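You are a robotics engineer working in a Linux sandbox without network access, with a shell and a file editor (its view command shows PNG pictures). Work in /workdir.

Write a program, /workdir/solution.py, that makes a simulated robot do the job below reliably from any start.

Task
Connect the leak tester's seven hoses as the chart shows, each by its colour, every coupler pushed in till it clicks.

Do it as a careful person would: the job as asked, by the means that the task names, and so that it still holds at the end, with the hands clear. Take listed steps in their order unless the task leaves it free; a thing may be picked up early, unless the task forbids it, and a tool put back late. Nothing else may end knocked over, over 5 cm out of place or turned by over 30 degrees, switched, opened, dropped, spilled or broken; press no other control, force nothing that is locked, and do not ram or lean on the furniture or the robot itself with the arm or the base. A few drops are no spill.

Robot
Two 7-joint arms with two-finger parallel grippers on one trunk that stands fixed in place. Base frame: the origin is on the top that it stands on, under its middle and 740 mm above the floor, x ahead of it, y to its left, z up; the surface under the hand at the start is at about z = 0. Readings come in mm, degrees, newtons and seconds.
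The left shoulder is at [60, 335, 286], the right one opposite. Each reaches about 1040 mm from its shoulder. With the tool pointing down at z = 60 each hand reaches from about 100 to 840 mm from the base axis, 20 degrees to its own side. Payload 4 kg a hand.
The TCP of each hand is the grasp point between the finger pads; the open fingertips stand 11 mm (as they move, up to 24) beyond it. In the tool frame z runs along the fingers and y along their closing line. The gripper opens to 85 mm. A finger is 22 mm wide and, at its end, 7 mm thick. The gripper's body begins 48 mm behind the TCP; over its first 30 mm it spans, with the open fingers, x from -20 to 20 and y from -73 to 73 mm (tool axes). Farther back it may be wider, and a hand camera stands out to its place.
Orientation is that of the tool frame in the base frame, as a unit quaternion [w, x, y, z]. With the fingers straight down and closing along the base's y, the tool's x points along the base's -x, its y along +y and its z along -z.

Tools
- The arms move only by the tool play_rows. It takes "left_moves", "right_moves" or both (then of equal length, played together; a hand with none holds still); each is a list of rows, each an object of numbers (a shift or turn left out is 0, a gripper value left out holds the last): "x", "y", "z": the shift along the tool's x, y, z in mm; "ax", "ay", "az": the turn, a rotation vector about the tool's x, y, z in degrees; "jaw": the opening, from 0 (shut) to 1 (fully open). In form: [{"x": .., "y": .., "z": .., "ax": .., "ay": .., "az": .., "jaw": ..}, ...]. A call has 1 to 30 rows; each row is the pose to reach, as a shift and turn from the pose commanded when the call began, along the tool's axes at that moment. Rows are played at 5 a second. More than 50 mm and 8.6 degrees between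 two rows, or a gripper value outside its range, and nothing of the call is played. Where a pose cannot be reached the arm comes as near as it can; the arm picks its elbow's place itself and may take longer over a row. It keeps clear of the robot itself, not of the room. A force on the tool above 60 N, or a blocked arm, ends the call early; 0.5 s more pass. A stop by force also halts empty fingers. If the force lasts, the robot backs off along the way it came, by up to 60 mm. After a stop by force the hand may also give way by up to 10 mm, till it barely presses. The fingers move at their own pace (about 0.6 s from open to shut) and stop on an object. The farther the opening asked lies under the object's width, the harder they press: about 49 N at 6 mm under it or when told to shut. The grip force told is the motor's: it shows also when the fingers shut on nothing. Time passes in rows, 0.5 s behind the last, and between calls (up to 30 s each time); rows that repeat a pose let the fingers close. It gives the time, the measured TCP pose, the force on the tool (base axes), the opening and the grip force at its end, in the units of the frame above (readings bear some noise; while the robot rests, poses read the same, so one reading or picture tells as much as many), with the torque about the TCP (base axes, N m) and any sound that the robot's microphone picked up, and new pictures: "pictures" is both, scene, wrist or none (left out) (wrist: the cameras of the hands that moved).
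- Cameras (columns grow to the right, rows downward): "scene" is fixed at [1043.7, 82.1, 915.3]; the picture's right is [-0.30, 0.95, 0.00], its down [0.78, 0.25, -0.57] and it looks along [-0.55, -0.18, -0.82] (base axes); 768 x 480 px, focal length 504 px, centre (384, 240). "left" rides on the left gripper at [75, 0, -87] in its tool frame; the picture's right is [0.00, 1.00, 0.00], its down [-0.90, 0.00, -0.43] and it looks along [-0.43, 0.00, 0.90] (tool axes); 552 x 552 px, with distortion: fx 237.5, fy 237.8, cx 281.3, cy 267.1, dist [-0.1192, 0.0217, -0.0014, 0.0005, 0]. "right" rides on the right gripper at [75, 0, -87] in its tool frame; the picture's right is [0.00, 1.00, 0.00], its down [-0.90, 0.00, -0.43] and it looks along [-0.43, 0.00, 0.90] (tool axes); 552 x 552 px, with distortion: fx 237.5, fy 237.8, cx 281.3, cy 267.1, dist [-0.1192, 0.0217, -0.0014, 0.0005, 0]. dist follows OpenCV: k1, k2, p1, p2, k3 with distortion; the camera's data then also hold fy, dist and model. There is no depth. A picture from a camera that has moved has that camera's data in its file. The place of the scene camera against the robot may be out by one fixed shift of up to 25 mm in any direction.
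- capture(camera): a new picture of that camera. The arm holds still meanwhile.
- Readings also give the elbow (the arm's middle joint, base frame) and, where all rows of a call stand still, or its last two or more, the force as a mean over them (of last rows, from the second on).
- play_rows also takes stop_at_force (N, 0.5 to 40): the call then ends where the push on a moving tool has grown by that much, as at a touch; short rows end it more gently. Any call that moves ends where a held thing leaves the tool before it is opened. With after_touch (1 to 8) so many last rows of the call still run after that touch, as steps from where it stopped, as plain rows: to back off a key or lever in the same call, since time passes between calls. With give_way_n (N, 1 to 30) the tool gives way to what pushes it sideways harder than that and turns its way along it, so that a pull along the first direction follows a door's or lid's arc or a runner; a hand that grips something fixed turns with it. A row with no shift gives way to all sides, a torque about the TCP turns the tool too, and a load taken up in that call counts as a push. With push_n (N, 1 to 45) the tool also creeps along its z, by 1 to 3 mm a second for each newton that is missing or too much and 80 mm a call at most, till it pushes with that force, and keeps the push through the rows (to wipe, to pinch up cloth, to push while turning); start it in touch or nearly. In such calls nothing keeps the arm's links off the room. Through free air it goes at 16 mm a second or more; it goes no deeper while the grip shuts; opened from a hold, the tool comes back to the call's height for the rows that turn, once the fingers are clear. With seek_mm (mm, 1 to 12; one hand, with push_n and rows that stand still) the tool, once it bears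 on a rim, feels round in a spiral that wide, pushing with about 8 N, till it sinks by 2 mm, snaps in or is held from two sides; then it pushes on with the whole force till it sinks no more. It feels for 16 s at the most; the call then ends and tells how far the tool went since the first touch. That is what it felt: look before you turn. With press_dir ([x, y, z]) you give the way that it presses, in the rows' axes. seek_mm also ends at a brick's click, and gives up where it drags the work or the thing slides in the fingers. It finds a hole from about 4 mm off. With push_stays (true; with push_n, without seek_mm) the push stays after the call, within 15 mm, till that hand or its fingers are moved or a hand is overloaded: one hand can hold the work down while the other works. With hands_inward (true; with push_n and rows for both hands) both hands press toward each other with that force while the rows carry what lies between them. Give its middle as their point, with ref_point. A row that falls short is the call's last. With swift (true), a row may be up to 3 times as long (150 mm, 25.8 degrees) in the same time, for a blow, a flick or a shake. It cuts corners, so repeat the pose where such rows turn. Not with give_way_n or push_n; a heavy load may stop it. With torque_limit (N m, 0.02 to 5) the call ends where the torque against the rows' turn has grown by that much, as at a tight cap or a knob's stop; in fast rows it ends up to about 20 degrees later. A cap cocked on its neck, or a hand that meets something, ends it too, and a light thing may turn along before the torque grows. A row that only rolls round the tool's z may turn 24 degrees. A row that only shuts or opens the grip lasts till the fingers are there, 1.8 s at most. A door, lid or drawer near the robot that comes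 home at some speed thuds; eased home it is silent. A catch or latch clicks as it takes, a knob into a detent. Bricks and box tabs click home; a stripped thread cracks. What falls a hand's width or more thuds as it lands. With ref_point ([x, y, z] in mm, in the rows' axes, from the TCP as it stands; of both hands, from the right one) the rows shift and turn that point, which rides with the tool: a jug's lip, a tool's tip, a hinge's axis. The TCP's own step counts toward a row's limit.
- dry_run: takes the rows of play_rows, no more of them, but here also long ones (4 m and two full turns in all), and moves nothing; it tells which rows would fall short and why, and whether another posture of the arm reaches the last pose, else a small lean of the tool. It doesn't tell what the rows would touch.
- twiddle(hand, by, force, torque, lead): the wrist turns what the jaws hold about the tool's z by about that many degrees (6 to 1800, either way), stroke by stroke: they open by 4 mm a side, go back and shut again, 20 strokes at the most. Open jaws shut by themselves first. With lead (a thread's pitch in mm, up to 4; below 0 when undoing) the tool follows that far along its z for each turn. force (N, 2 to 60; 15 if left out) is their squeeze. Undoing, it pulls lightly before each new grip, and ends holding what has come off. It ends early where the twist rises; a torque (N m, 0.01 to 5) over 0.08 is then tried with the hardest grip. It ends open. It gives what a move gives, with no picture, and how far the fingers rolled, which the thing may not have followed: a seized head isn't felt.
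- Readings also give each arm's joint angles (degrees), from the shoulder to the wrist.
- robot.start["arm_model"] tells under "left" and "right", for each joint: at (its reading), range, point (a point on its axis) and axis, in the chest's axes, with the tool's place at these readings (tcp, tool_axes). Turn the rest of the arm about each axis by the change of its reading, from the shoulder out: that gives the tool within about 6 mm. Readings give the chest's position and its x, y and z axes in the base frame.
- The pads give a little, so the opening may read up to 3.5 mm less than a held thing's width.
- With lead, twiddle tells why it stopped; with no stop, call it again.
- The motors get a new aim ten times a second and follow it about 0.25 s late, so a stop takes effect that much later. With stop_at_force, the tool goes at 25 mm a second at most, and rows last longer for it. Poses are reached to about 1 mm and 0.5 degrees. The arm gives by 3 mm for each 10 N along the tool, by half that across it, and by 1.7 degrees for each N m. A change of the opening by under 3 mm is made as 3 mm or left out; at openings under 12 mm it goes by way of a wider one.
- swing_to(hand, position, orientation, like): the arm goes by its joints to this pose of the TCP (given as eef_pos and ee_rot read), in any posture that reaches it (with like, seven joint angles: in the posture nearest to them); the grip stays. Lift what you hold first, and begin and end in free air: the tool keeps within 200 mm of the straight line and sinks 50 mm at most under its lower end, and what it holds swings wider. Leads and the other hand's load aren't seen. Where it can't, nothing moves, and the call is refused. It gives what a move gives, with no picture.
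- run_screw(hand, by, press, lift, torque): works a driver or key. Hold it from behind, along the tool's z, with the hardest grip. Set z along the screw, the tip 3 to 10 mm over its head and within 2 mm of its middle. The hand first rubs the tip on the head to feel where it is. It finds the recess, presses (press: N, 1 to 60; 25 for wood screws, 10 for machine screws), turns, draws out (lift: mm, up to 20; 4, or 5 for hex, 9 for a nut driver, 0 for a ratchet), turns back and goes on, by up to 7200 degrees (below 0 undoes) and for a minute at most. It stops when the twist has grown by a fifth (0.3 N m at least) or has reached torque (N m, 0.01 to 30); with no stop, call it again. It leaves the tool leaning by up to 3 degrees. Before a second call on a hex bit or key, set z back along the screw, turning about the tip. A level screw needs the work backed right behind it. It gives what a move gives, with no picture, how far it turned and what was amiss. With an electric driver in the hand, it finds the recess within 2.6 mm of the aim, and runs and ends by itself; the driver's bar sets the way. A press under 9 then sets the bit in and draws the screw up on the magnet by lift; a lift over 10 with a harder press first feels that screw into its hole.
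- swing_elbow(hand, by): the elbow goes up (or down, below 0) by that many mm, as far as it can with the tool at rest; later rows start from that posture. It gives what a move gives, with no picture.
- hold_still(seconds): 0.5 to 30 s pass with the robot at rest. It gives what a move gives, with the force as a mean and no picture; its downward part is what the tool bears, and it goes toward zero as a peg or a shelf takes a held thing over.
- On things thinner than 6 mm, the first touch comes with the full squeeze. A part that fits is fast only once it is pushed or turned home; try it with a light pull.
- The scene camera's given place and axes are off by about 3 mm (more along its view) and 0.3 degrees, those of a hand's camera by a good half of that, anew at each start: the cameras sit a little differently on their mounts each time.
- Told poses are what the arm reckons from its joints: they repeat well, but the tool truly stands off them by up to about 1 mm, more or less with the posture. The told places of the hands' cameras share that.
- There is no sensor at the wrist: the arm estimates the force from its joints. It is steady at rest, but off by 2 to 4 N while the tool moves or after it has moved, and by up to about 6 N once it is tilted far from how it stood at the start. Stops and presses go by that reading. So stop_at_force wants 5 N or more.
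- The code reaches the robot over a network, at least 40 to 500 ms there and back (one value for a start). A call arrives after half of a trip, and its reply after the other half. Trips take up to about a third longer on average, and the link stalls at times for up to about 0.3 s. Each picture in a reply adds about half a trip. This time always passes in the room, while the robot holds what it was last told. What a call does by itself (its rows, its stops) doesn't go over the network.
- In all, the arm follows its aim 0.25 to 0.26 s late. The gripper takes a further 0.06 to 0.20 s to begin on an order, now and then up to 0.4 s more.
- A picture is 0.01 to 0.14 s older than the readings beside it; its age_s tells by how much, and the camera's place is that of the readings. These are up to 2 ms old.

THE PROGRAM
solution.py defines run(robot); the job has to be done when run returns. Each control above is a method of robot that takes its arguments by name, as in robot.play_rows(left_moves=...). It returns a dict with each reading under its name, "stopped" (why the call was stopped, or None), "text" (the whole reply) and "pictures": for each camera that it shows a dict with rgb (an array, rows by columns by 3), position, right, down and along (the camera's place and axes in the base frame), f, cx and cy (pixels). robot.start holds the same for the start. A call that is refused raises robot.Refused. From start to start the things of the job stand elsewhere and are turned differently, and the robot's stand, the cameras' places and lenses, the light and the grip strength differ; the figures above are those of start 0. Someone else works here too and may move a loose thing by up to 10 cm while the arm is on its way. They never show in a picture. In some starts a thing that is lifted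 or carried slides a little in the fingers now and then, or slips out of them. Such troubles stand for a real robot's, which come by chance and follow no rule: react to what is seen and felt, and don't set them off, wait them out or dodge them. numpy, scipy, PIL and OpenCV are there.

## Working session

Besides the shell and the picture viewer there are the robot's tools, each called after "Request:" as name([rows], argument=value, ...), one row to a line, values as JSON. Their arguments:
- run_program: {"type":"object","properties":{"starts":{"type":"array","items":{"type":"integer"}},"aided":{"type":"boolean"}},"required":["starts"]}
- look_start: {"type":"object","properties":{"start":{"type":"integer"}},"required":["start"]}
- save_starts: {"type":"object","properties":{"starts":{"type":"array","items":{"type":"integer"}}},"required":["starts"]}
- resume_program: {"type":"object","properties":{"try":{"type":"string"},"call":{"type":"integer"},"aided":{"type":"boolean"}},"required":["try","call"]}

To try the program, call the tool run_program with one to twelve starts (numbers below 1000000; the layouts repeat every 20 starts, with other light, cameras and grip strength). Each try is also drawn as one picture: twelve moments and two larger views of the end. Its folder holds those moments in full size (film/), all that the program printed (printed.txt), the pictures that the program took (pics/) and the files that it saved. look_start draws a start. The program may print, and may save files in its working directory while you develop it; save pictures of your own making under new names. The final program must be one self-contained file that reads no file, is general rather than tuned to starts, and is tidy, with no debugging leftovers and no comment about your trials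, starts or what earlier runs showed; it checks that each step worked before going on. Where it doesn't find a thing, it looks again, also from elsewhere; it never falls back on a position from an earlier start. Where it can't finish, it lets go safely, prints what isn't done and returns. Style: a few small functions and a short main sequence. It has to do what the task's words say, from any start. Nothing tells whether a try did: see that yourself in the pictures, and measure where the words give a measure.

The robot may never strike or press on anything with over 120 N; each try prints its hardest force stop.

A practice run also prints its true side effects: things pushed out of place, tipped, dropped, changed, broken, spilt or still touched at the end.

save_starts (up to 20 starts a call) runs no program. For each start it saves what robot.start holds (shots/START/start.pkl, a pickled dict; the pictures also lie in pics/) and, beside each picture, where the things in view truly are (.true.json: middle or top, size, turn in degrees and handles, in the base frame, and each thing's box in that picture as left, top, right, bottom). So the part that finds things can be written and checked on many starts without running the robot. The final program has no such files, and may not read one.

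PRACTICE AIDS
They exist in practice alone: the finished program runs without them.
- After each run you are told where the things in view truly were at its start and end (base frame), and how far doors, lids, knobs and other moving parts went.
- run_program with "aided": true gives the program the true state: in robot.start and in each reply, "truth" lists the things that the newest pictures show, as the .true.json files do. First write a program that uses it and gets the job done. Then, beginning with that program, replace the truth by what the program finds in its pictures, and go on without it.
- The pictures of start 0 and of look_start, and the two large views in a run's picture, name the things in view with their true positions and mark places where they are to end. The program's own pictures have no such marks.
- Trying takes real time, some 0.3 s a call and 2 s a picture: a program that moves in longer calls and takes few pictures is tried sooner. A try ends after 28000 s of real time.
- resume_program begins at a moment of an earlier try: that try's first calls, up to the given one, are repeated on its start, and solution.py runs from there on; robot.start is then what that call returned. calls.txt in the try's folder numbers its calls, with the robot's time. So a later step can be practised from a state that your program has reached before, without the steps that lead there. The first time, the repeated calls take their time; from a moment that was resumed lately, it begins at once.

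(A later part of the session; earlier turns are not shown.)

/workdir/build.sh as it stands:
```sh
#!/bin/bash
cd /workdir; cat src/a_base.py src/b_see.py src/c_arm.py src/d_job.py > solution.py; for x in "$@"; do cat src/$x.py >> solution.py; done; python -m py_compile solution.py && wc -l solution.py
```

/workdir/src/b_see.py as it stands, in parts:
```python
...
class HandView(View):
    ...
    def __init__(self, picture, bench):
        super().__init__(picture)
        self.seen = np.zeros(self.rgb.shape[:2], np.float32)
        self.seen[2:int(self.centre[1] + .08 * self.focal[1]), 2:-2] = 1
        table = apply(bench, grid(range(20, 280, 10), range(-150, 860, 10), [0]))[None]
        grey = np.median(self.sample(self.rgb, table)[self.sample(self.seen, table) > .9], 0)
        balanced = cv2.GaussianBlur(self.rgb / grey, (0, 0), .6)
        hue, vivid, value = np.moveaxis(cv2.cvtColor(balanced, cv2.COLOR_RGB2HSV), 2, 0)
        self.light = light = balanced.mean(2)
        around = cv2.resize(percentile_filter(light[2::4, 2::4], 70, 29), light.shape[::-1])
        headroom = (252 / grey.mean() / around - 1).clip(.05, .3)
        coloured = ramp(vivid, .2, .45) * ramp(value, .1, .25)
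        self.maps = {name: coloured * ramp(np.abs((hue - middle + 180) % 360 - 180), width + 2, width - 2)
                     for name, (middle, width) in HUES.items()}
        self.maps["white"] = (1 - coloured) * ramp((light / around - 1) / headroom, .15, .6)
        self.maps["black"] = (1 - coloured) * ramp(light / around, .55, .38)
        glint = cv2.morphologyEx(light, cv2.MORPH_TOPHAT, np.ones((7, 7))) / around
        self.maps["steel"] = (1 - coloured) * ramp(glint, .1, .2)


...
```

View /workdir/v/a.png

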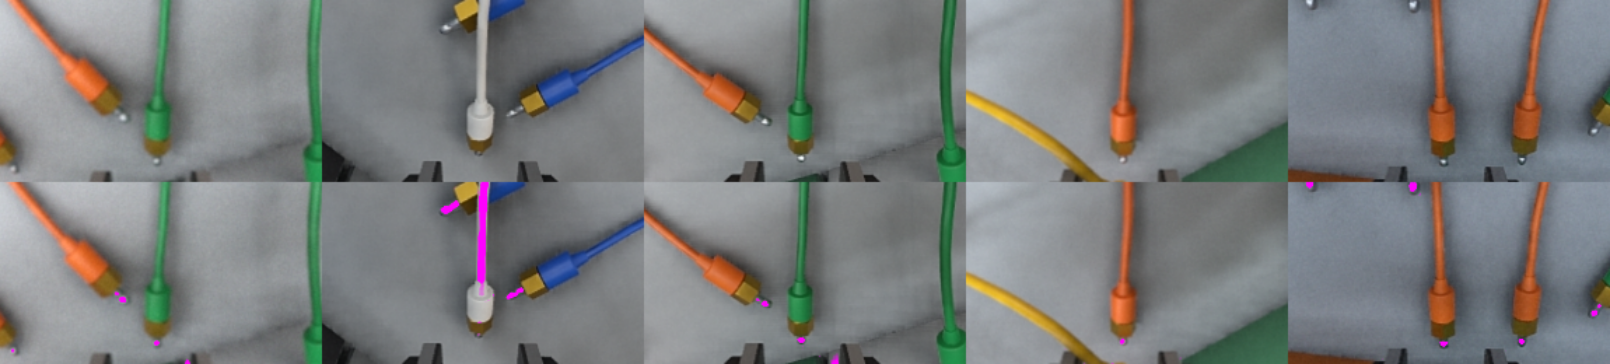

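```bash
cd /workdir; sed -i 's/self.maps\["steel"\] = (1 - coloured) \* ramp(glint, .1, .2)/self.maps["steel"] = cv2.dilate((1 - coloured) * ramp(glint, .1, .2), np.ones((5, 5)))/' src/b_see.py; ./build.sh x_log; (for i in 1 2 3; do sleep 100; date; ps -eo pcpu,rss,args --sort=-pcpu | head -8 | cut -c1-120; done > /tmp/ps.txt 2>&1 &)
```

```text
803 solution.py
```

Request:
run_program(starts=[0,1,4,10,3,11], aided=true)

```text
start 0: the program ran to its end; ended at 539 s after 395 calls; force stops 0; side effects: none; picture: runs/012_start0/film.png
truly, at the start (base frame, mm): blue hose middle [358.0, -405.0, 4.0]; blue coupler middle [272.0, -349.0, 8.0], turned 42.0 degrees; blue coupler middle [310.0, -314.0, 8.0], turned 42.0 degrees; white hose middle [334.0, -336.0, 5.0]; white coupler middle [260.0, -265.0, 8.0], turned 32.0 degrees; white coupler middle [303.0, -239.0, 8.0], turned 30.0 degrees; black hose middle [442.0, -185.0, 4.0]; black coupler middle [356.0, -130.0, 8.0], turned 43.0 degrees; black coupler middle [393.0, -95.0, 8.0], turned 43.0 degrees; green hose middle [546.0, -88.0, 4.0]; green coupler middle [457.0, -38.0, 8.0], turned 46.0 degrees; green coupler middle [493.0, 0.0, 8.0], turned 46.0 degrees; orange hose middle [669.0, 1.0, 4.0]; orange coupler middle [567.0, -1.0, 8.0], turned 76.0 degrees; orange coupler middle [579.0, 49.0, 8.0], turned 76.0 degrees; yellow hose middle [743.0, 78.0, 6.0]
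truly, at the end (base frame, mm): blue hose middle [358.0, -405.0, 4.0]; blue coupler middle [272.0, -349.0, 9.0], turned 42.0 degrees; blue coupler middle [310.0, -314.0, 9.0], turned 42.0 degrees; white hose middle [357.0, -239.0, 18.0]; white coupler middle [245.0, -266.0, 8.0], turned 83.0 degrees; white coupler middle [298.0, -140.0, 49.0], turned 45.0 degrees; black hose middle [425.0, -150.0, 32.0]; black coupler middle [335.0, -103.0, 49.0], turned 44.0 degrees; black coupler middle [376.0, -62.0, 49.0], turned 45.0 degrees; green hose middle [502.0, -84.0, 17.0]; green coupler middle [412.0, -25.0, 50.0], turned 45.0 degrees; green coupler middle [498.0, 25.0, 8.0], turned 18.0 degrees; orange hose middle [566.0, 9.0, 28.0]; orange coupler middle [449.0, 12.0, 49.0], turned 44.0 degrees; orange coupler middle [568.0, 130.0, 50.0], turned 43.0 degrees; yellow hose middle [627.0, 64.0, 55.0]
the red coupler needs another grip
the red coupler is no longer where it was
the red coupler is no longer where it was
the red coupler is no longer where it was
something is in the way at the yellow coupler
something is in the way at the yellow coupler
the yellow coupler is no longer where it was
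the yellow coupler is no longer where it was
the fingers did not shut on the green coupler alone
the green coupler is no longer where it was
the green coupler is no longer where it was
the green coupler is no longer where it was
not connected: [13, 12, 8, 1, 0, 2] tries 20 pops 0

start 1: the program ran to its end; ended at 625 s after 389 calls; force stops 0; side effects: none; picture: runs/012_start1/film.png
truly, at the start (base frame, mm): blue hose middle [377.0, -346.0, 3.0]; blue coupler middle [273.0, -340.0, 8.0], turned 72.0 degrees; blue coupler middle [292.0, -291.0, 8.0], turned 72.0 degrees; white hose middle [471.0, -326.0, 5.0]; white coupler middle [387.0, -271.0, 8.0], turned 43.0 degrees; white coupler middle [416.0, -239.0, 9.0], turned 46.0 degrees; black hose middle [434.0, -235.0, 4.0]; black coupler middle [343.0, -188.0, 8.0], turned 47.0 degrees; black coupler middle [378.0, -149.0, 8.0], turned 48.0 degrees; green hose middle [488.0, -141.0, 4.0]; green coupler middle [432.0, -55.0, 8.0], turned 19.0 degrees; green coupler middle [481.0, -39.0, 8.0], turned 19.0 degrees; orange hose middle [659.0, -59.0, 3.0]; orange coupler middle [578.0, 4.0, 8.0], turned 38.0 degrees; orange coupler middle [619.0, 35.0, 8.0], turned 38.0 degrees; yellow hose middle [746.0, 14.0, 4.0]
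truly, at the end (base frame, mm): blue hose middle [377.0, -346.0, 3.0]; blue coupler middle [273.0, -340.0, 8.0], turned 72.0 degrees; blue coupler middle [292.0, -291.0, 8.0], turned 72.0 degrees; white hose middle [420.0, -259.0, 3.0]; white coupler middle [309.0, -264.0, 8.0], turned 80.0 degrees; white coupler middle [360.0, -166.0, 9.0], turned 47.0 degrees; black hose middle [425.0, -150.0, 33.0]; black coupler middle [335.0, -103.0, 49.0], turned 44.0 degrees; black coupler middle [376.0, -62.0, 50.0], turned 45.0 degrees; green hose middle [500.0, -79.0, 17.0]; green coupler middle [412.0, -25.0, 50.0], turned 45.0 degrees; green coupler middle [471.0, 23.0, 10.0], turned 32.0 degrees; orange hose middle [560.0, 10.0, 22.0]; orange coupler middle [449.0, 11.0, 50.0], turned 42.0 degrees; orange coupler middle [568.0, 130.0, 49.0], turned 44.0 degrees; yellow hose middle [721.0, 76.0, 10.0]
the yellow coupler is no longer where it was
the yellow coupler is no longer where it was
the yellow coupler is no longer where it was
the yellow coupler is no longer where it was
the yellow coupler is no longer where it was
the yellow coupler is no longer where it was
the yellow coupler needs another grip
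the yellow coupler needs another grip
the fingers did not shut on the green coupler alone
something is in the way at the green coupler
something is in the way at the green coupler
the fingers did not shut on the green coupler alone
the white coupler needs another grip
not connected: [9, 12, 8, 3, 1, 0, 2] tries 20 pops 0

start 4: the program ran to its end; ended at 644 s after 388 calls; force stops 0; side effects: none; picture: runs/012_start4/film.png
truly, at the start (base frame, mm): blue hose middle [312.0, -379.0, 3.0]; blue coupler middle [232.0, -314.0, 8.0], turned 36.0 degrees; blue coupler middle [274.0, -283.0, 8.0], turned 36.0 degrees; white hose middle [393.0, -354.0, 4.0]; white coupler middle [345.0, -263.0, 8.0], turned 13.0 degrees; white coupler middle [396.0, -251.0, 8.0], turned 13.0 degrees; black hose middle [494.0, -164.0, 5.0]; black coupler middle [391.0, -151.0, 8.0], turned 69.0 degrees; black coupler middle [412.0, -106.0, 9.0], turned 69.0 degrees; green hose middle [549.0, -137.0, 5.0]; green coupler middle [474.0, -75.0, 8.0], turned 36.0 degrees; green coupler middle [504.0, -42.0, 8.0], turned 37.0 degrees; orange hose middle [631.0, -55.0, 4.0]; orange coupler middle [534.0, -20.0, 8.0], turned 56.0 degrees; orange coupler middle [564.0, 23.0, 8.0], turned 56.0 degrees; yellow hose middle [694.0, -15.0, 4.0]
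truly, at the end (base frame, mm): blue hose middle [312.0, -379.0, 3.0]; blue coupler middle [232.0, -314.0, 8.0], turned 36.0 degrees; blue coupler middle [274.0, -283.0, 8.0], turned 36.0 degrees; white hose middle [393.0, -354.0, 4.0]; white coupler middle [345.0, -263.0, 8.0], turned 13.0 degrees; white coupler middle [396.0, -251.0, 8.0], turned 13.0 degrees; black hose middle [494.0, -164.0, 5.0]; black coupler middle [391.0, -151.0, 8.0], turned 69.0 degrees; black coupler middle [412.0, -106.0, 9.0], turned 69.0 degrees; green hose middle [549.0, -137.0, 5.0]; green coupler middle [474.0, -75.0, 8.0], turned 36.0 degrees; green coupler middle [504.0, -42.0, 8.0], turned 37.0 degrees; orange hose middle [573.0, 7.0, 35.0]; orange coupler middle [449.0, 12.0, 50.0], turned 46.0 degrees; orange coupler middle [571.0, 128.0, 49.0], turned 45.0 degrees; yellow hose middle [715.0, 103.0, 22.0]
it found no way there; nothing moved
out of the left arm's reach
the red coupler needs another grip
the red coupler needs another grip
something is in the way at the red coupler
something is in the way at the red coupler
something is in the way at the red coupler
something is in the way at the red coupler
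something is in the way at the yellow coupler
something is in the way at the yellow coupler
something is in the way at the yellow coupler
something is in the way at the yellow coupler
the yellow coupler has not clicked yet
the yellow coupler has not clicked yet
the yellow coupler has not clicked yet
the yellow coupler has not clicked yet
the orange coupler has not clicked yet
the orange coupler is no longer where it was
the orange coupler has not clicked yet
not connected: [13, 11, 9, 12, 10, 6, 8, 5, 4, 3, 1, 0, 2] tries 20 pops 0

start 10: the program ran to its end; ended at 450 s after 293 calls; force stops 0; side effects: none; picture: runs/012_start10/film.png
truly, at the start (base frame, mm): blue hose middle [304.0, -381.0, 3.0]; blue coupler middle [203.0, -360.0, 8.0], turned 64.0 degrees; blue coupler middle [226.0, -314.0, 8.0], turned 64.0 degrees; white hose middle [375.0, -253.0, 4.0]; white coupler middle [272.0, -248.0, 8.0], turned 73.0 degrees; white coupler middle [287.0, -199.0, 8.0], turned 72.0 degrees; black hose middle [427.0, -207.0, 10.0]; black coupler middle [389.0, -116.0, 8.0], turned -150.0 degrees; black coupler middle [433.0, -114.0, 9.0], turned 168.0 degrees; green hose middle [547.0, -124.0, 4.0]; green coupler middle [473.0, -52.0, 8.0], turned 31.0 degrees; green coupler middle [518.0, -25.0, 8.0], turned 31.0 degrees; orange hose middle [627.0, -9.0, 3.0]; orange coupler middle [533.0, 29.0, 8.0], turned 55.0 degrees; orange coupler middle [562.0, 72.0, 8.0], turned 55.0 degrees; yellow hose middle [742.0, -22.0, 4.0]
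truly, at the end (base frame, mm): blue hose middle [304.0, -381.0, 3.0]; blue coupler middle [203.0, -360.0, 8.0], turned 64.0 degrees; blue coupler middle [226.0, -314.0, 8.0], turned 64.0 degrees; white hose middle [375.0, -253.0, 4.0]; white coupler middle [272.0, -248.0, 8.0], turned 73.0 degrees; white coupler middle [287.0, -199.0, 8.0], turned 72.0 degrees; black hose middle [427.0, -207.0, 10.0]; black coupler middle [389.0, -116.0, 8.0], turned -150.0 degrees; black coupler middle [433.0, -114.0, 9.0], turned 168.0 degrees; green hose middle [546.0, -124.0, 4.0]; green coupler middle [473.0, -52.0, 9.0], turned 31.0 degrees; green coupler middle [515.0, -26.0, 9.0], turned 32.0 degrees; orange hose middle [613.0, 34.0, 3.0]; orange coupler middle [517.0, 60.0, 8.0], turned 64.0 degrees; orange coupler middle [525.0, 76.0, 8.0], turned 80.0 degrees; yellow hose middle [592.0, 20.0, 24.0]
the red coupler needs another grip
the red coupler is no longer where it was
the red coupler is no longer where it was
the red coupler is no longer where it was
the red coupler is no longer where it was
the red coupler is no longer where it was
the yellow coupler needs another grip
the fingers did not shut on the yellow coupler alone
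the fingers did not shut on the yellow coupler alone
the fingers did not shut on the yellow coupler alone
something is in the way at the orange coupler
the orange coupler is no longer where it was
the orange coupler is no longer where it was
the orange coupler is no longer where it was
the orange coupler is no longer where it was
the fingers did not shut on the orange coupler alone
the fingers did not shut on the orange coupler alone
the fingers did not shut on the orange coupler alone
not connected: [13, 12, 7, 10, 6, 8, 5, 4, 3, 1, 0, 2] tries 20 pops 0

start 3: the program ran to its end; ended at 636 s after 475 calls; force stops 0; side effects: none; picture: runs/012_start3/film.png
truly, at the start (base frame, mm): blue hose middle [843.0, -154.0, 3.0]; blue coupler middle [754.0, -206.0, 8.0], turned 105.0 degrees; blue coupler middle [741.0, -156.0, 8.0], turned 105.0 degrees; white hose middle [668.0, -28.0, 5.0]; white coupler middle [655.0, -132.0, 8.0], turned 159.0 degrees; white coupler middle [611.0, -110.0, 8.0], turned 159.0 degrees; black hose middle [656.0, 47.0, 5.0]; black coupler middle [578.0, -14.0, 8.0], turned 113.0 degrees; black coupler middle [554.0, 25.0, 8.0], turned 115.0 degrees; green hose middle [515.0, 142.0, 7.0]; green coupler middle [475.0, 51.0, 8.0], turned 143.0 degrees; green coupler middle [434.0, 82.0, 8.0], turned 143.0 degrees; orange hose middle [585.0, 226.0, 3.0]; orange coupler middle [541.0, 133.0, 8.0], turned 140.0 degrees; orange coupler middle [502.0, 166.0, 8.0], turned 140.0 degrees; yellow hose middle [549.0, 304.0, 3.0]
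truly, at the end (base frame, mm): blue hose middle [843.0, -154.0, 3.0]; blue coupler middle [754.0, -206.0, 8.0], turned 105.0 degrees; blue coupler middle [741.0, -156.0, 8.0], turned 105.0 degrees; white hose middle [652.0, -86.0, 30.0]; white coupler middle [645.0, -201.0, 50.0], turned 134.0 degrees; white coupler middle [564.0, -126.0, 50.0], turned 134.0 degrees; black hose middle [589.0, -21.0, 36.0]; black coupler middle [527.0, -89.0, 50.0], turned 135.0 degrees; black coupler middle [486.0, -49.0, 50.0], turned 135.0 degrees; green hose middle [445.0, 139.0, 47.0]; green coupler middle [410.0, 63.0, 12.0], turned 133.0 degrees; green coupler middle [371.0, 66.0, 50.0], turned 135.0 degrees; orange hose middle [417.0, 147.0, 36.0]; orange coupler middle [412.0, 25.0, 50.0], turned 136.0 degrees; orange coupler middle [294.0, 143.0, 49.0], turned 135.0 degrees; yellow hose middle [338.0, 225.0, 31.0]
the orange coupler needs another grip
a green coupler lies out of reach
a green coupler lies out of reach
a green coupler lies out of reach
a green coupler lies out of reach
the green coupler has not clicked yet
the white coupler has not clicked yet
the white coupler has not clicked yet
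the white coupler has not clicked yet
the white coupler has not clicked yet
not connected: [6, 1, 0, 2] tries 20 pops 0

start 11: the program ran to its end; ended at 769 s after 466 calls; force stops 0; side effects: none; picture: runs/012_start11/film.png
truly, at the start (base frame, mm): blue hose middle [702.0, -489.0, 6.0]; blue coupler middle [604.0, -462.0, 8.0], turned 60.0 degrees; blue coupler middle [630.0, -415.0, 9.0], turned 56.0 degrees; white hose middle [643.0, -419.0, 4.0]; white coupler middle [545.0, -390.0, 8.0], turned 58.0 degrees; white coupler middle [572.0, -345.0, 8.0], turned 59.0 degrees; black hose middle [660.0, -226.0, 4.0]; black coupler middle [561.0, -250.0, 8.0], turned 89.0 degrees; black coupler middle [561.0, -198.0, 8.0], turned 89.0 degrees; green hose middle [659.0, -150.0, 4.0]; green coupler middle [557.0, -133.0, 8.0], turned 66.0 degrees; green coupler middle [579.0, -86.0, 8.0], turned 66.0 degrees; orange hose middle [734.0, -5.0, 3.0]; orange coupler middle [638.0, -39.0, 8.0], turned 94.0 degrees; orange coupler middle [634.0, 13.0, 8.0], turned 94.0 degrees; yellow hose middle [712.0, 97.0, 3.0]
truly, at the end (base frame, mm): blue hose middle [605.0, -399.0, 36.0]; blue coupler middle [509.0, -456.0, 50.0], turned 91.0 degrees; blue coupler middle [509.0, -340.0, 51.0], turned 89.0 degrees; white hose middle [605.0, -342.0, 32.0]; white coupler middle [509.0, -398.0, 49.0], turned 89.0 degrees; white coupler middle [509.0, -288.0, 50.0], turned 90.0 degrees; black hose middle [607.0, -206.0, 34.0]; black coupler middle [509.0, -236.0, 50.0], turned 90.0 degrees; black coupler middle [509.0, -178.0, 50.0], turned 90.0 degrees; green hose middle [616.0, -114.0, 18.0]; green coupler middle [509.0, -126.0, 50.0],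 turned 90.0 degrees; green coupler middle [536.0, -50.0, 8.0], turned 70.0 degrees; orange hose middle [600.0, 10.0, 43.0]; orange coupler middle [509.0, -74.0, 50.0], turned 91.0 degrees; orange coupler middle [509.0, 94.0, 50.0], turned 90.0 degrees; yellow hose middle [598.0, 120.0, 36.0]
the green coupler is no longer where it was
the green coupler is no longer where it was
the green coupler is no longer where it was
the green coupler is no longer where it was
the green coupler is no longer where it was
the green coupler is no longer where it was
the green coupler is no longer where it was
not connected: [8] tries 20 pops 0
```

```bash
cd /workdir; ls; ls runs; cat /tmp/ps.txt | head -20; wc -l src/*.py; ls -la runs/012_start0 | head -30
```

```text
__pycache__
build.sh
caps.py
dev.py
fake.py
head.py
kin.py
layouts.pkl
lib.py
mont.py
old
p1.py
p2.py
p3.py
p4.py
p5.py
p6.py
p7.py
p8.py
pics
q1.py
q2.py
runs
shots
solution.py
src
start0
t1.py
t2.py
t3.py
t4.py
t5.py
t6.py
t7.py
t8.py
t9.py
v
002_start1
003_start10
004_start10
005_start10
006_start0
006_start10
006_start4
007_start10
008_start0
008_start11
008_start3
009_start1
010_start0
010_start1
010_start4
011_start0
011_start10
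012_start0
012_start1
012_start10
012_start11
012_start3
012_start4
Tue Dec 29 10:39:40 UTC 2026
%CPU   RSS COMMAND
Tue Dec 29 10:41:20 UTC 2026
%CPU   RSS COMMAND
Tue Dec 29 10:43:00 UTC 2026
%CPU   RSS COMMAND
   72 src/a_base.py
  174 src/b_see.py
  217 src/c_arm.py
  298 src/d_job.py
   43 src/x_exp.py
   42 src/x_log.py
   21 src/x_survey.py
  867 total
total 67240
drwxr-xr-x  4 agent agent    4096 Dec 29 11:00 .
drwxr-xr-x 25 agent agent    4096 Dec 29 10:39 ..
-rw-r--r--  1 agent agent    8235 Jan  1  1970 calls.txt
-rw-r--r--  1 agent agent  917577 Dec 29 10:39 cap004.pkl
-rw-r--r--  1 agent agent  917577 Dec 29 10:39 cap006.pkl
-rw-r--r--  1 agent agent  917577 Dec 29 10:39 cap009.pkl
-rw-r--r--  1 agent agent  917577 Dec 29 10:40 cap024.pkl
-rw-r--r--  1 agent agent  917577 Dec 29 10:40 cap026.pkl
-rw-r--r--  1 agent agent  917577 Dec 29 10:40 cap029.pkl
-rw-r--r--  1 agent agent  917577 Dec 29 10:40 cap033.pkl
-rw-r--r--  1 agent agent  917577 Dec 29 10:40 cap035.pkl
-rw-r--r--  1 agent agent  917577 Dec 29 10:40 cap038.pkl
-rw-r--r--  1 agent agent  917577 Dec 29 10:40 cap042.pkl
-rw-r--r--  1 agent agent  917577 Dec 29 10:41 cap044.pkl
-rw-r--r--  1 agent agent  917577 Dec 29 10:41 cap047.pkl
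-rw-r--r--  1 agent agent  917577 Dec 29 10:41 cap051.pkl
-rw-r--r--  1 agent agent  917577 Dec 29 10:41 cap053.pkl
-rw-r--r--  1 agent agent  917577 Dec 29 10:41 cap056.pkl
-rw-r--r--  1 agent agent  917577 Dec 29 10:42 cap067.pkl
-rw-r--r--  1 agent agent  917577 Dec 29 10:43 cap084.pkl
-rw-r--r--  1 agent agent  917577 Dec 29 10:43 cap086.pkl
-rw-r--r--  1 agent agent  917577 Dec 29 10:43 cap093.pkl
-rw-r--r--  1 agent agent  917577 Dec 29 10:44 cap102.pkl
-rw-r--r--  1 agent agent  917577 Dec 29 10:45 cap117.pkl
-rw-r--r--  1 agent agent  917577 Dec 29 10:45 cap119.pkl
-rw-r--r--  1 agent agent  917577 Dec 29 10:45 cap122.pkl
-rw-r--r--  1 agent agent  917577 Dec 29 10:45 cap130.pkl
-rw-r--r--  1 agent agent  917577 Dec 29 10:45 cap132.pkl
-rw-r--r--  1 agent agent  917577 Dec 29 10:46 cap137.pkl
```

```bash
cd /workdir; cat src/a_base.py src/b_see.py
```

```text
"""Connects the leak tester's seven hoses.

Lengths are in mm, angles in degrees, poses are 4 x 4 matrices in the base frame.
Bench frame: origin on the table under the first port, x out of the tester's face, y along the ports, z up.
Coupler frame: origin on its axis where the sleeve is gripped, x toward the hose.
"""
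from functools import partial

import cv2
import numpy as np
from numpy.linalg import inv, norm
from scipy.ndimage import maximum_filter, percentile_filter
from scipy.spatial.transform import Rotation

X, Y, Z = np.eye(3)

# The tester, in the bench frame.
PORTS = np.array([(0, y, 50) for y in (0, 58, 116, 168, 220, 278, 330, 382, 440, 492, 550, 602, 660, 712)], float)
MODULES = {"blue": (90, 246), "green": (414, 518), "orange": (524, 628)}
FIXTURES = np.array([[(-70, -26, 0), (0, 738, 100)],        # body
                     [(-70, -26, 0), (-22, 738, 138)],      # fittings on top
                     [(-48, 35, 0), (-27, 81, 153)],        # gauge
                     [(-175, 50, 0), (-155, 662, 392)]])    # chart

# The chart, in the order of work: each hose goes first into the port that no finished hose spans.
CHART = {13: "red", 11: "red", 9: "yellow", 12: "yellow", 7: "orange", 10: "orange", 6: "green", 8: "green",
         5: "black", 4: "black", 3: "white", 1: "white", 0: "blue", 2: "blue"}

AXIS_HEIGHT, NOSE, NIPPLE = 8, 37, 12     # of a coupler: axis over the table, tip ahead of the grip, travel till home
FINGERTIP, OPENING, HOVER, POISE, STANDOFF = 23.5, 30, 90, 22, 22


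class Setback(Exception):
    """A step did not work; the job goes on from a new look."""


# ---------------------------------------------------------------- geometry

def unit(v):
    return v / norm(v, axis=-1, keepdims=True)


def grid(*axes):
    """All combinations of the given values, one per row."""
    return np.stack(np.meshgrid(*axes, indexing="ij"), -1).reshape(-1, len(axes)).astype(float)


def pose(position=(0, 0, 0), rotation=np.eye(3)):
    position = np.asarray(position, float)
    result = np.tile(np.eye(4), np.broadcast_shapes(position.shape[:-1], rotation.shape[:-2]) + (1, 1))
    result[..., :3, :3], result[..., :3, 3] = rotation, position
    return result


def shift(axis, length):
    return pose(np.multiply.outer(length, axis))


def turn(axis, angle):
    cross = np.cross(np.eye(3), axis)
    angle = np.radians(angle)[..., None, None]
    return pose(rotation=np.eye(3) + np.sin(angle) * cross + (1 - np.cos(angle)) * cross @ cross)


def apply(frame, points):
    return points @ frame[..., :3, :3].swapaxes(-1, -2) + frame[..., None, :3, 3]


def leaning(twist, roll, pitch):
    """The tool pointing down in a frame, its camera on the +x side, then leant over and twisted."""
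    return turn(Z, twist) @ turn(X, roll) @ turn(Y, pitch) @ turn(X, 180)


# ---------------------------------------------------------------- seeing

class View:
    """A picture with its camera."""

    def __init__(self, picture):
        self.rgb = picture["rgb"].astype(np.float32)
        self.pose = pose(picture["position"], np.c_[picture["right"], picture["down"], picture["along"]])
        self.focal = np.array([picture["f"], picture.get("fy", picture["f"])])
        self.centre = np.array([picture["cx"], picture["cy"]])
        self.dist = np.array(picture.get("dist", np.zeros(5)), float)

    def pixels(self, points):
        local = apply(inv(self.pose), points)
        x, y = np.moveaxis(local[..., :2] / local[..., 2:].clip(1), -1, 0).clip(-2, 2)
        k1, k2, p1, p2, k3 = self.dist
        r2 = x * x + y * y
        gain = 1 + r2 * (k1 + r2 * (k2 + r2 * k3))
        bent = [x * gain + 2 * p1 * x * y + p2 * (r2 + 2 * x * x), y * gain + 2 * p2 * x * y + p1 * (r2 + 2 * y * y)]
        return (np.stack(bent, -1) * self.focal + self.centre).astype(np.float32)

    def sample(self, image, points):
        """The image's values at a 2-D array of points; 0 outside the picture."""
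        return cv2.remap(image, self.pixels(points), None, cv2.INTER_LINEAR)


def module_colours(view):
    """How blue, green and orange each pixel is."""
    red, green, blue = np.moveaxis(cv2.GaussianBlur(view.rgb, (0, 0), 1), 2, 0)
    excess = [10 * np.minimum(blue - red, 1.5 * (blue - green)), 16 * np.minimum(green - red, 4 * (green - blue)),
              8 * np.minimum(red - blue, 1.6 * (red - green))]
    return (np.stack(excess, -1) / (red + green + blue + 40)[..., None] - .6).clip(0, 1)


def find_bench(views, guess=None):
    """The bench frame that lays the tester's coloured modules over the pictures, and how well it does."""
    points = np.array([(x, y, z) for y in np.arange(40, 700, 18.) for x, z in ((0, 20), (0, 80), (-12, 100), (-58, 100), (25, 0))])
    inside = [(low < points[:, 1]) & (points[:, 1] < high) & (points[:, 0] <= 0) for low, high in MODULES.values()]
    weights, images = np.where(inside, 1, -.15).T, [module_colours(view) for view in views]

    def best(frames):
        scores = sum((view.sample(image, apply(frames, points)) * weights).sum((1, 2)) for view, image in zip(views, images))
        return frames[scores.argmax()], scores.max()

    middle = shift(Y, PORTS[:, 1].mean())
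    if guess is None:
        places = pose(grid(range(200, 800, 25), range(-350, 350, 25), [0]))
        guess = max((best(places @ turn(Z, yaw) @ inv(middle)) for yaw in range(-120, 121, 6)), key=lambda b: b[1])[0]
    for size in (8, 4, 2, 1):
        x, y, yaw = size * grid(*[range(-3, 4)] * 3).T
        guess, score = best(guess @ middle @ shift(X, x) @ shift(Y, y) @ turn(Z, yaw / 5) @ inv(middle))
    return guess, score


def climb(score, frame, steps, rounds=3):
    """The frame near this one with the highest score; steps are along x, y, z, then about x, y, z."""
    moves = grid(*[(-step, 0, step) if step else [0] for step in steps])
    for scale in np.repeat(.5 ** np.arange(rounds), 2):
        frames = frame @ pose(scale * moves[:, :3], Rotation.from_rotvec(scale * moves[:, 3:], degrees=True).as_matrix())
        scores = score(frames)
        frame = frames[scores.argmax()]
    return frame, scores.max()


HUES = {"red": (352, 15), "orange": (18, 9), "yellow": (45, 17), "green": (139, 30), "blue": (221, 25)}


def ramp(value, low, high):
    return ((value - low) / (high - low)).clip(0, 1)


class HandView(View):
    """A hand camera's picture, sorted into the hoses' colours; only what lies ahead of the fingers counts as seen."""

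    def __init__(self, picture, bench):
        super().__init__(picture)
        self.seen = np.zeros(self.rgb.shape[:2], np.float32)
        self.seen[2:int(self.centre[1] + .08 * self.focal[1]), 2:-2] = 1
        table = apply(bench, grid(range(20, 280, 10), range(-150, 860, 10), [0]))[None]
        grey = np.median(self.sample(self.rgb, table)[self.sample(self.seen, table) > .9], 0)
        balanced = cv2.GaussianBlur(self.rgb / grey, (0, 0), .6)
        hue, vivid, value = np.moveaxis(cv2.cvtColor(balanced, cv2.COLOR_RGB2HSV), 2, 0)
        self.light = light = balanced.mean(2)
        around = cv2.resize(percentile_filter(light[2::4, 2::4], 70, 29), light.shape[::-1])
        headroom = (252 / grey.mean() / around - 1).clip(.05, .3)
        coloured = ramp(vivid, .2, .45) * ramp(value, .1, .25)
        self.maps = {name: coloured * ramp(np.abs((hue - middle + 180) % 360 - 180), width + 2, width - 2)
                     for name, (middle, width) in HUES.items()}
        self.maps["white"] = (1 - coloured) * ramp((light / around - 1) / headroom, .15, .6)
        self.maps["black"] = (1 - coloured) * ramp(light / around, .55, .38)
        glint = cv2.morphologyEx(light, cv2.MORPH_TOPHAT, np.ones((7, 7))) / around
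        self.maps["steel"] = cv2.dilate((1 - coloured) * ramp(glint, .1, .2), np.ones((5, 5)))


def occupied(views, points):
    """How surely something is at each point: all the pictures show the same colour there."""
    layers = [view.sample(np.dstack(list(view.maps.values())) * view.seen[..., None], points) for view in views]
    return np.min(layers, 0).max(-1)


def match(views, colour, frames, step=2):
    """How well a coupler of this colour at each frame explains the pictures, up to 1."""
    along, across = grid(np.arange(-33 + step / 2, 23, step), np.arange(-12 + step / 2, 12, step)).T
    radius = np.interp(along, [-25.1, -25, 7, 7.1, 15], [0, 8, 8, 4.5, 3])
    height = np.sqrt((radius ** 2 - across ** 2).clip(0))
    sleeve, nut, unlike = (height > 0) & (along > -13), (height > 0) & (along < -13), colour != "yellow"
    own = np.where(sleeve, 1, np.where(nut, -.5 * unlike, -.6)) / sleeve.sum()
    brass = np.where(nut, 1, np.where(sleeve, -.5 * unlike, -.6 * (along < -10))) / nut.sum()
    scores, origin, axis = [], frames[:, None, :3, 3], frames[:, None, :3, 0]
    for view in views:
        side = unit(np.cross(view.pose[:3, 3] - origin, axis))
        points = origin + along[:, None] * axis + across[:, None] * side + height[:, None] * np.cross(axis, side)
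        shown = view.sample(np.dstack([view.maps[colour] * view.seen, view.maps["yellow"] * view.seen]), points)
        scores.append(np.sqrt((shown[..., 0] @ own).clip(0) * (shown[..., 1] @ brass).clip(0)))
    return np.mean(scores, 0) ** (1 if unlike else 2)


def fit_coupler(views, colour, frame):
    """The best frame near this one and its score; flat on the table, unless the pictures say otherwise."""
    score = partial(match, views, colour)
    free, free_score = climb(score, frame, (2, 2, 4, 0, 8, 6))
    flat = pose(np.r_[free[:2, 3], AXIS_HEIGHT]) @ turn(Z, np.degrees(np.arctan2(free[1, 0], free[0, 0])))
    flat, flat_score = climb(score, flat, (1, 1, 0, 0, 0, 3))
    note("    fit", colour, round(free[2, 3], 1), round(np.degrees(np.arcsin(free[2, 0]))), round(free_score, 2), round(flat_score, 2))
    return (flat, flat_score) if flat_score > .9 * free_score or free[2, 3] < AXIS_HEIGHT else (free, free_score)


def find_couplers(views, bench, colour):
    """The frames of this colour's couplers, from two pictures."""
    axes = range(10, 310, 4), range(-200, 920, 4), range(8, 80, 6)
    spots, blobs = apply(bench, grid(*axes)).reshape(len(axes[0]), -1, 3), []
    for view in views:
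        own, brass = view.maps[colour] * view.seen, cv2.blur(view.maps["yellow"], (7, 7))
        blob = (cv2.blur(own, (9, 9)) - .7 * cv2.blur(own, (31, 31))) * cv2.dilate(brass, np.ones((29, 29)))
        blobs.append(view.sample(blob, spots).reshape(*map(len, axes)))
    blobs = np.min(blobs, 0)
    peaks = np.argsort(-blobs * (blobs == maximum_filter(blobs, (3, 3, 1))), axis=None)[:60]
    frames = pose(spots.reshape(-1, 3)[peaks])[:, None] @ turn(Z, np.arange(0, 360, 15.)) @ shift(X, 3)
    frames = frames.reshape(-1, 4, 4)
    scores, fits, found = match(views, colour, frames, 4), [], []
    while len(fits) < 5 and scores.max() > .12:
        first = frames[scores.argmax()]
        fits.append(fit_coupler(views, colour, first))
        scores[(norm((frames - first)[:, :2, 3], axis=1) < 15) & (frames[:, :3, 0] @ first[:3, 0] > 0)] = 0
    for frame, score in sorted(fits, key=lambda fit: -fit[1]):
        if score > .3 and all(norm((frame - other)[:3] @ (-9, 0, 0, 1)) > 15 for other in found):
            found.append(frame)
    return found[:2]


def off_centre(view, frame):
    """How far to the side the camera shows the middle between the fingers that hold a coupler at this frame."""
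    points = apply(frame, grid(np.arange(-12, 18, .25), np.arange(-20, 20.1, .25), [5])).reshape(-1, 161, 3)
    patch = cv2.GaussianBlur(view.sample(view.rgb, points), (0, 0), 2)
    edges = norm(np.gradient(np.sqrt(patch + 10), axis=1), axis=2)
    edges = edges.clip(0, np.percentile(edges, 92))
    edges -= edges.mean()
    strips = {fold / 4: edges[:, 20 + fold:141 + fold] for fold in range(-20, 21)}
    return max(strips, key=lambda fold: (strips[fold] * strips[fold][:, ::-1]).sum())


def find_port(view, frame):
    """The frame of the port near this one, from its dark hole in a brass ring, and how clearly that shows."""
    radius, angle = grid((1, 2.2, 4.4, 5.8, 6.4), np.radians(range(0, 360, 20))).T
    points = np.c_[0 * angle, radius * np.cos(angle), radius * np.sin(angle)]

    def ring(tries):
        brass, light = (view.sample(image, apply(tries, points)) for image in (view.maps["yellow"], view.light))
        rim, hole = light[:, radius > 4].mean(1), light[:, radius < 3].mean(1)
        return brass[:, radius > 5].mean(1) - brass[:, radius < 5].mean(1) + (rim - hole) / (rim + hole + .1)

    tries = frame @ pose(grid(range(-13, 14), range(-9, 10), [0]))
    return climb(ring, tries[ring(tries).argmax()], (.5, .5, 0, 0, 0, 0))
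```

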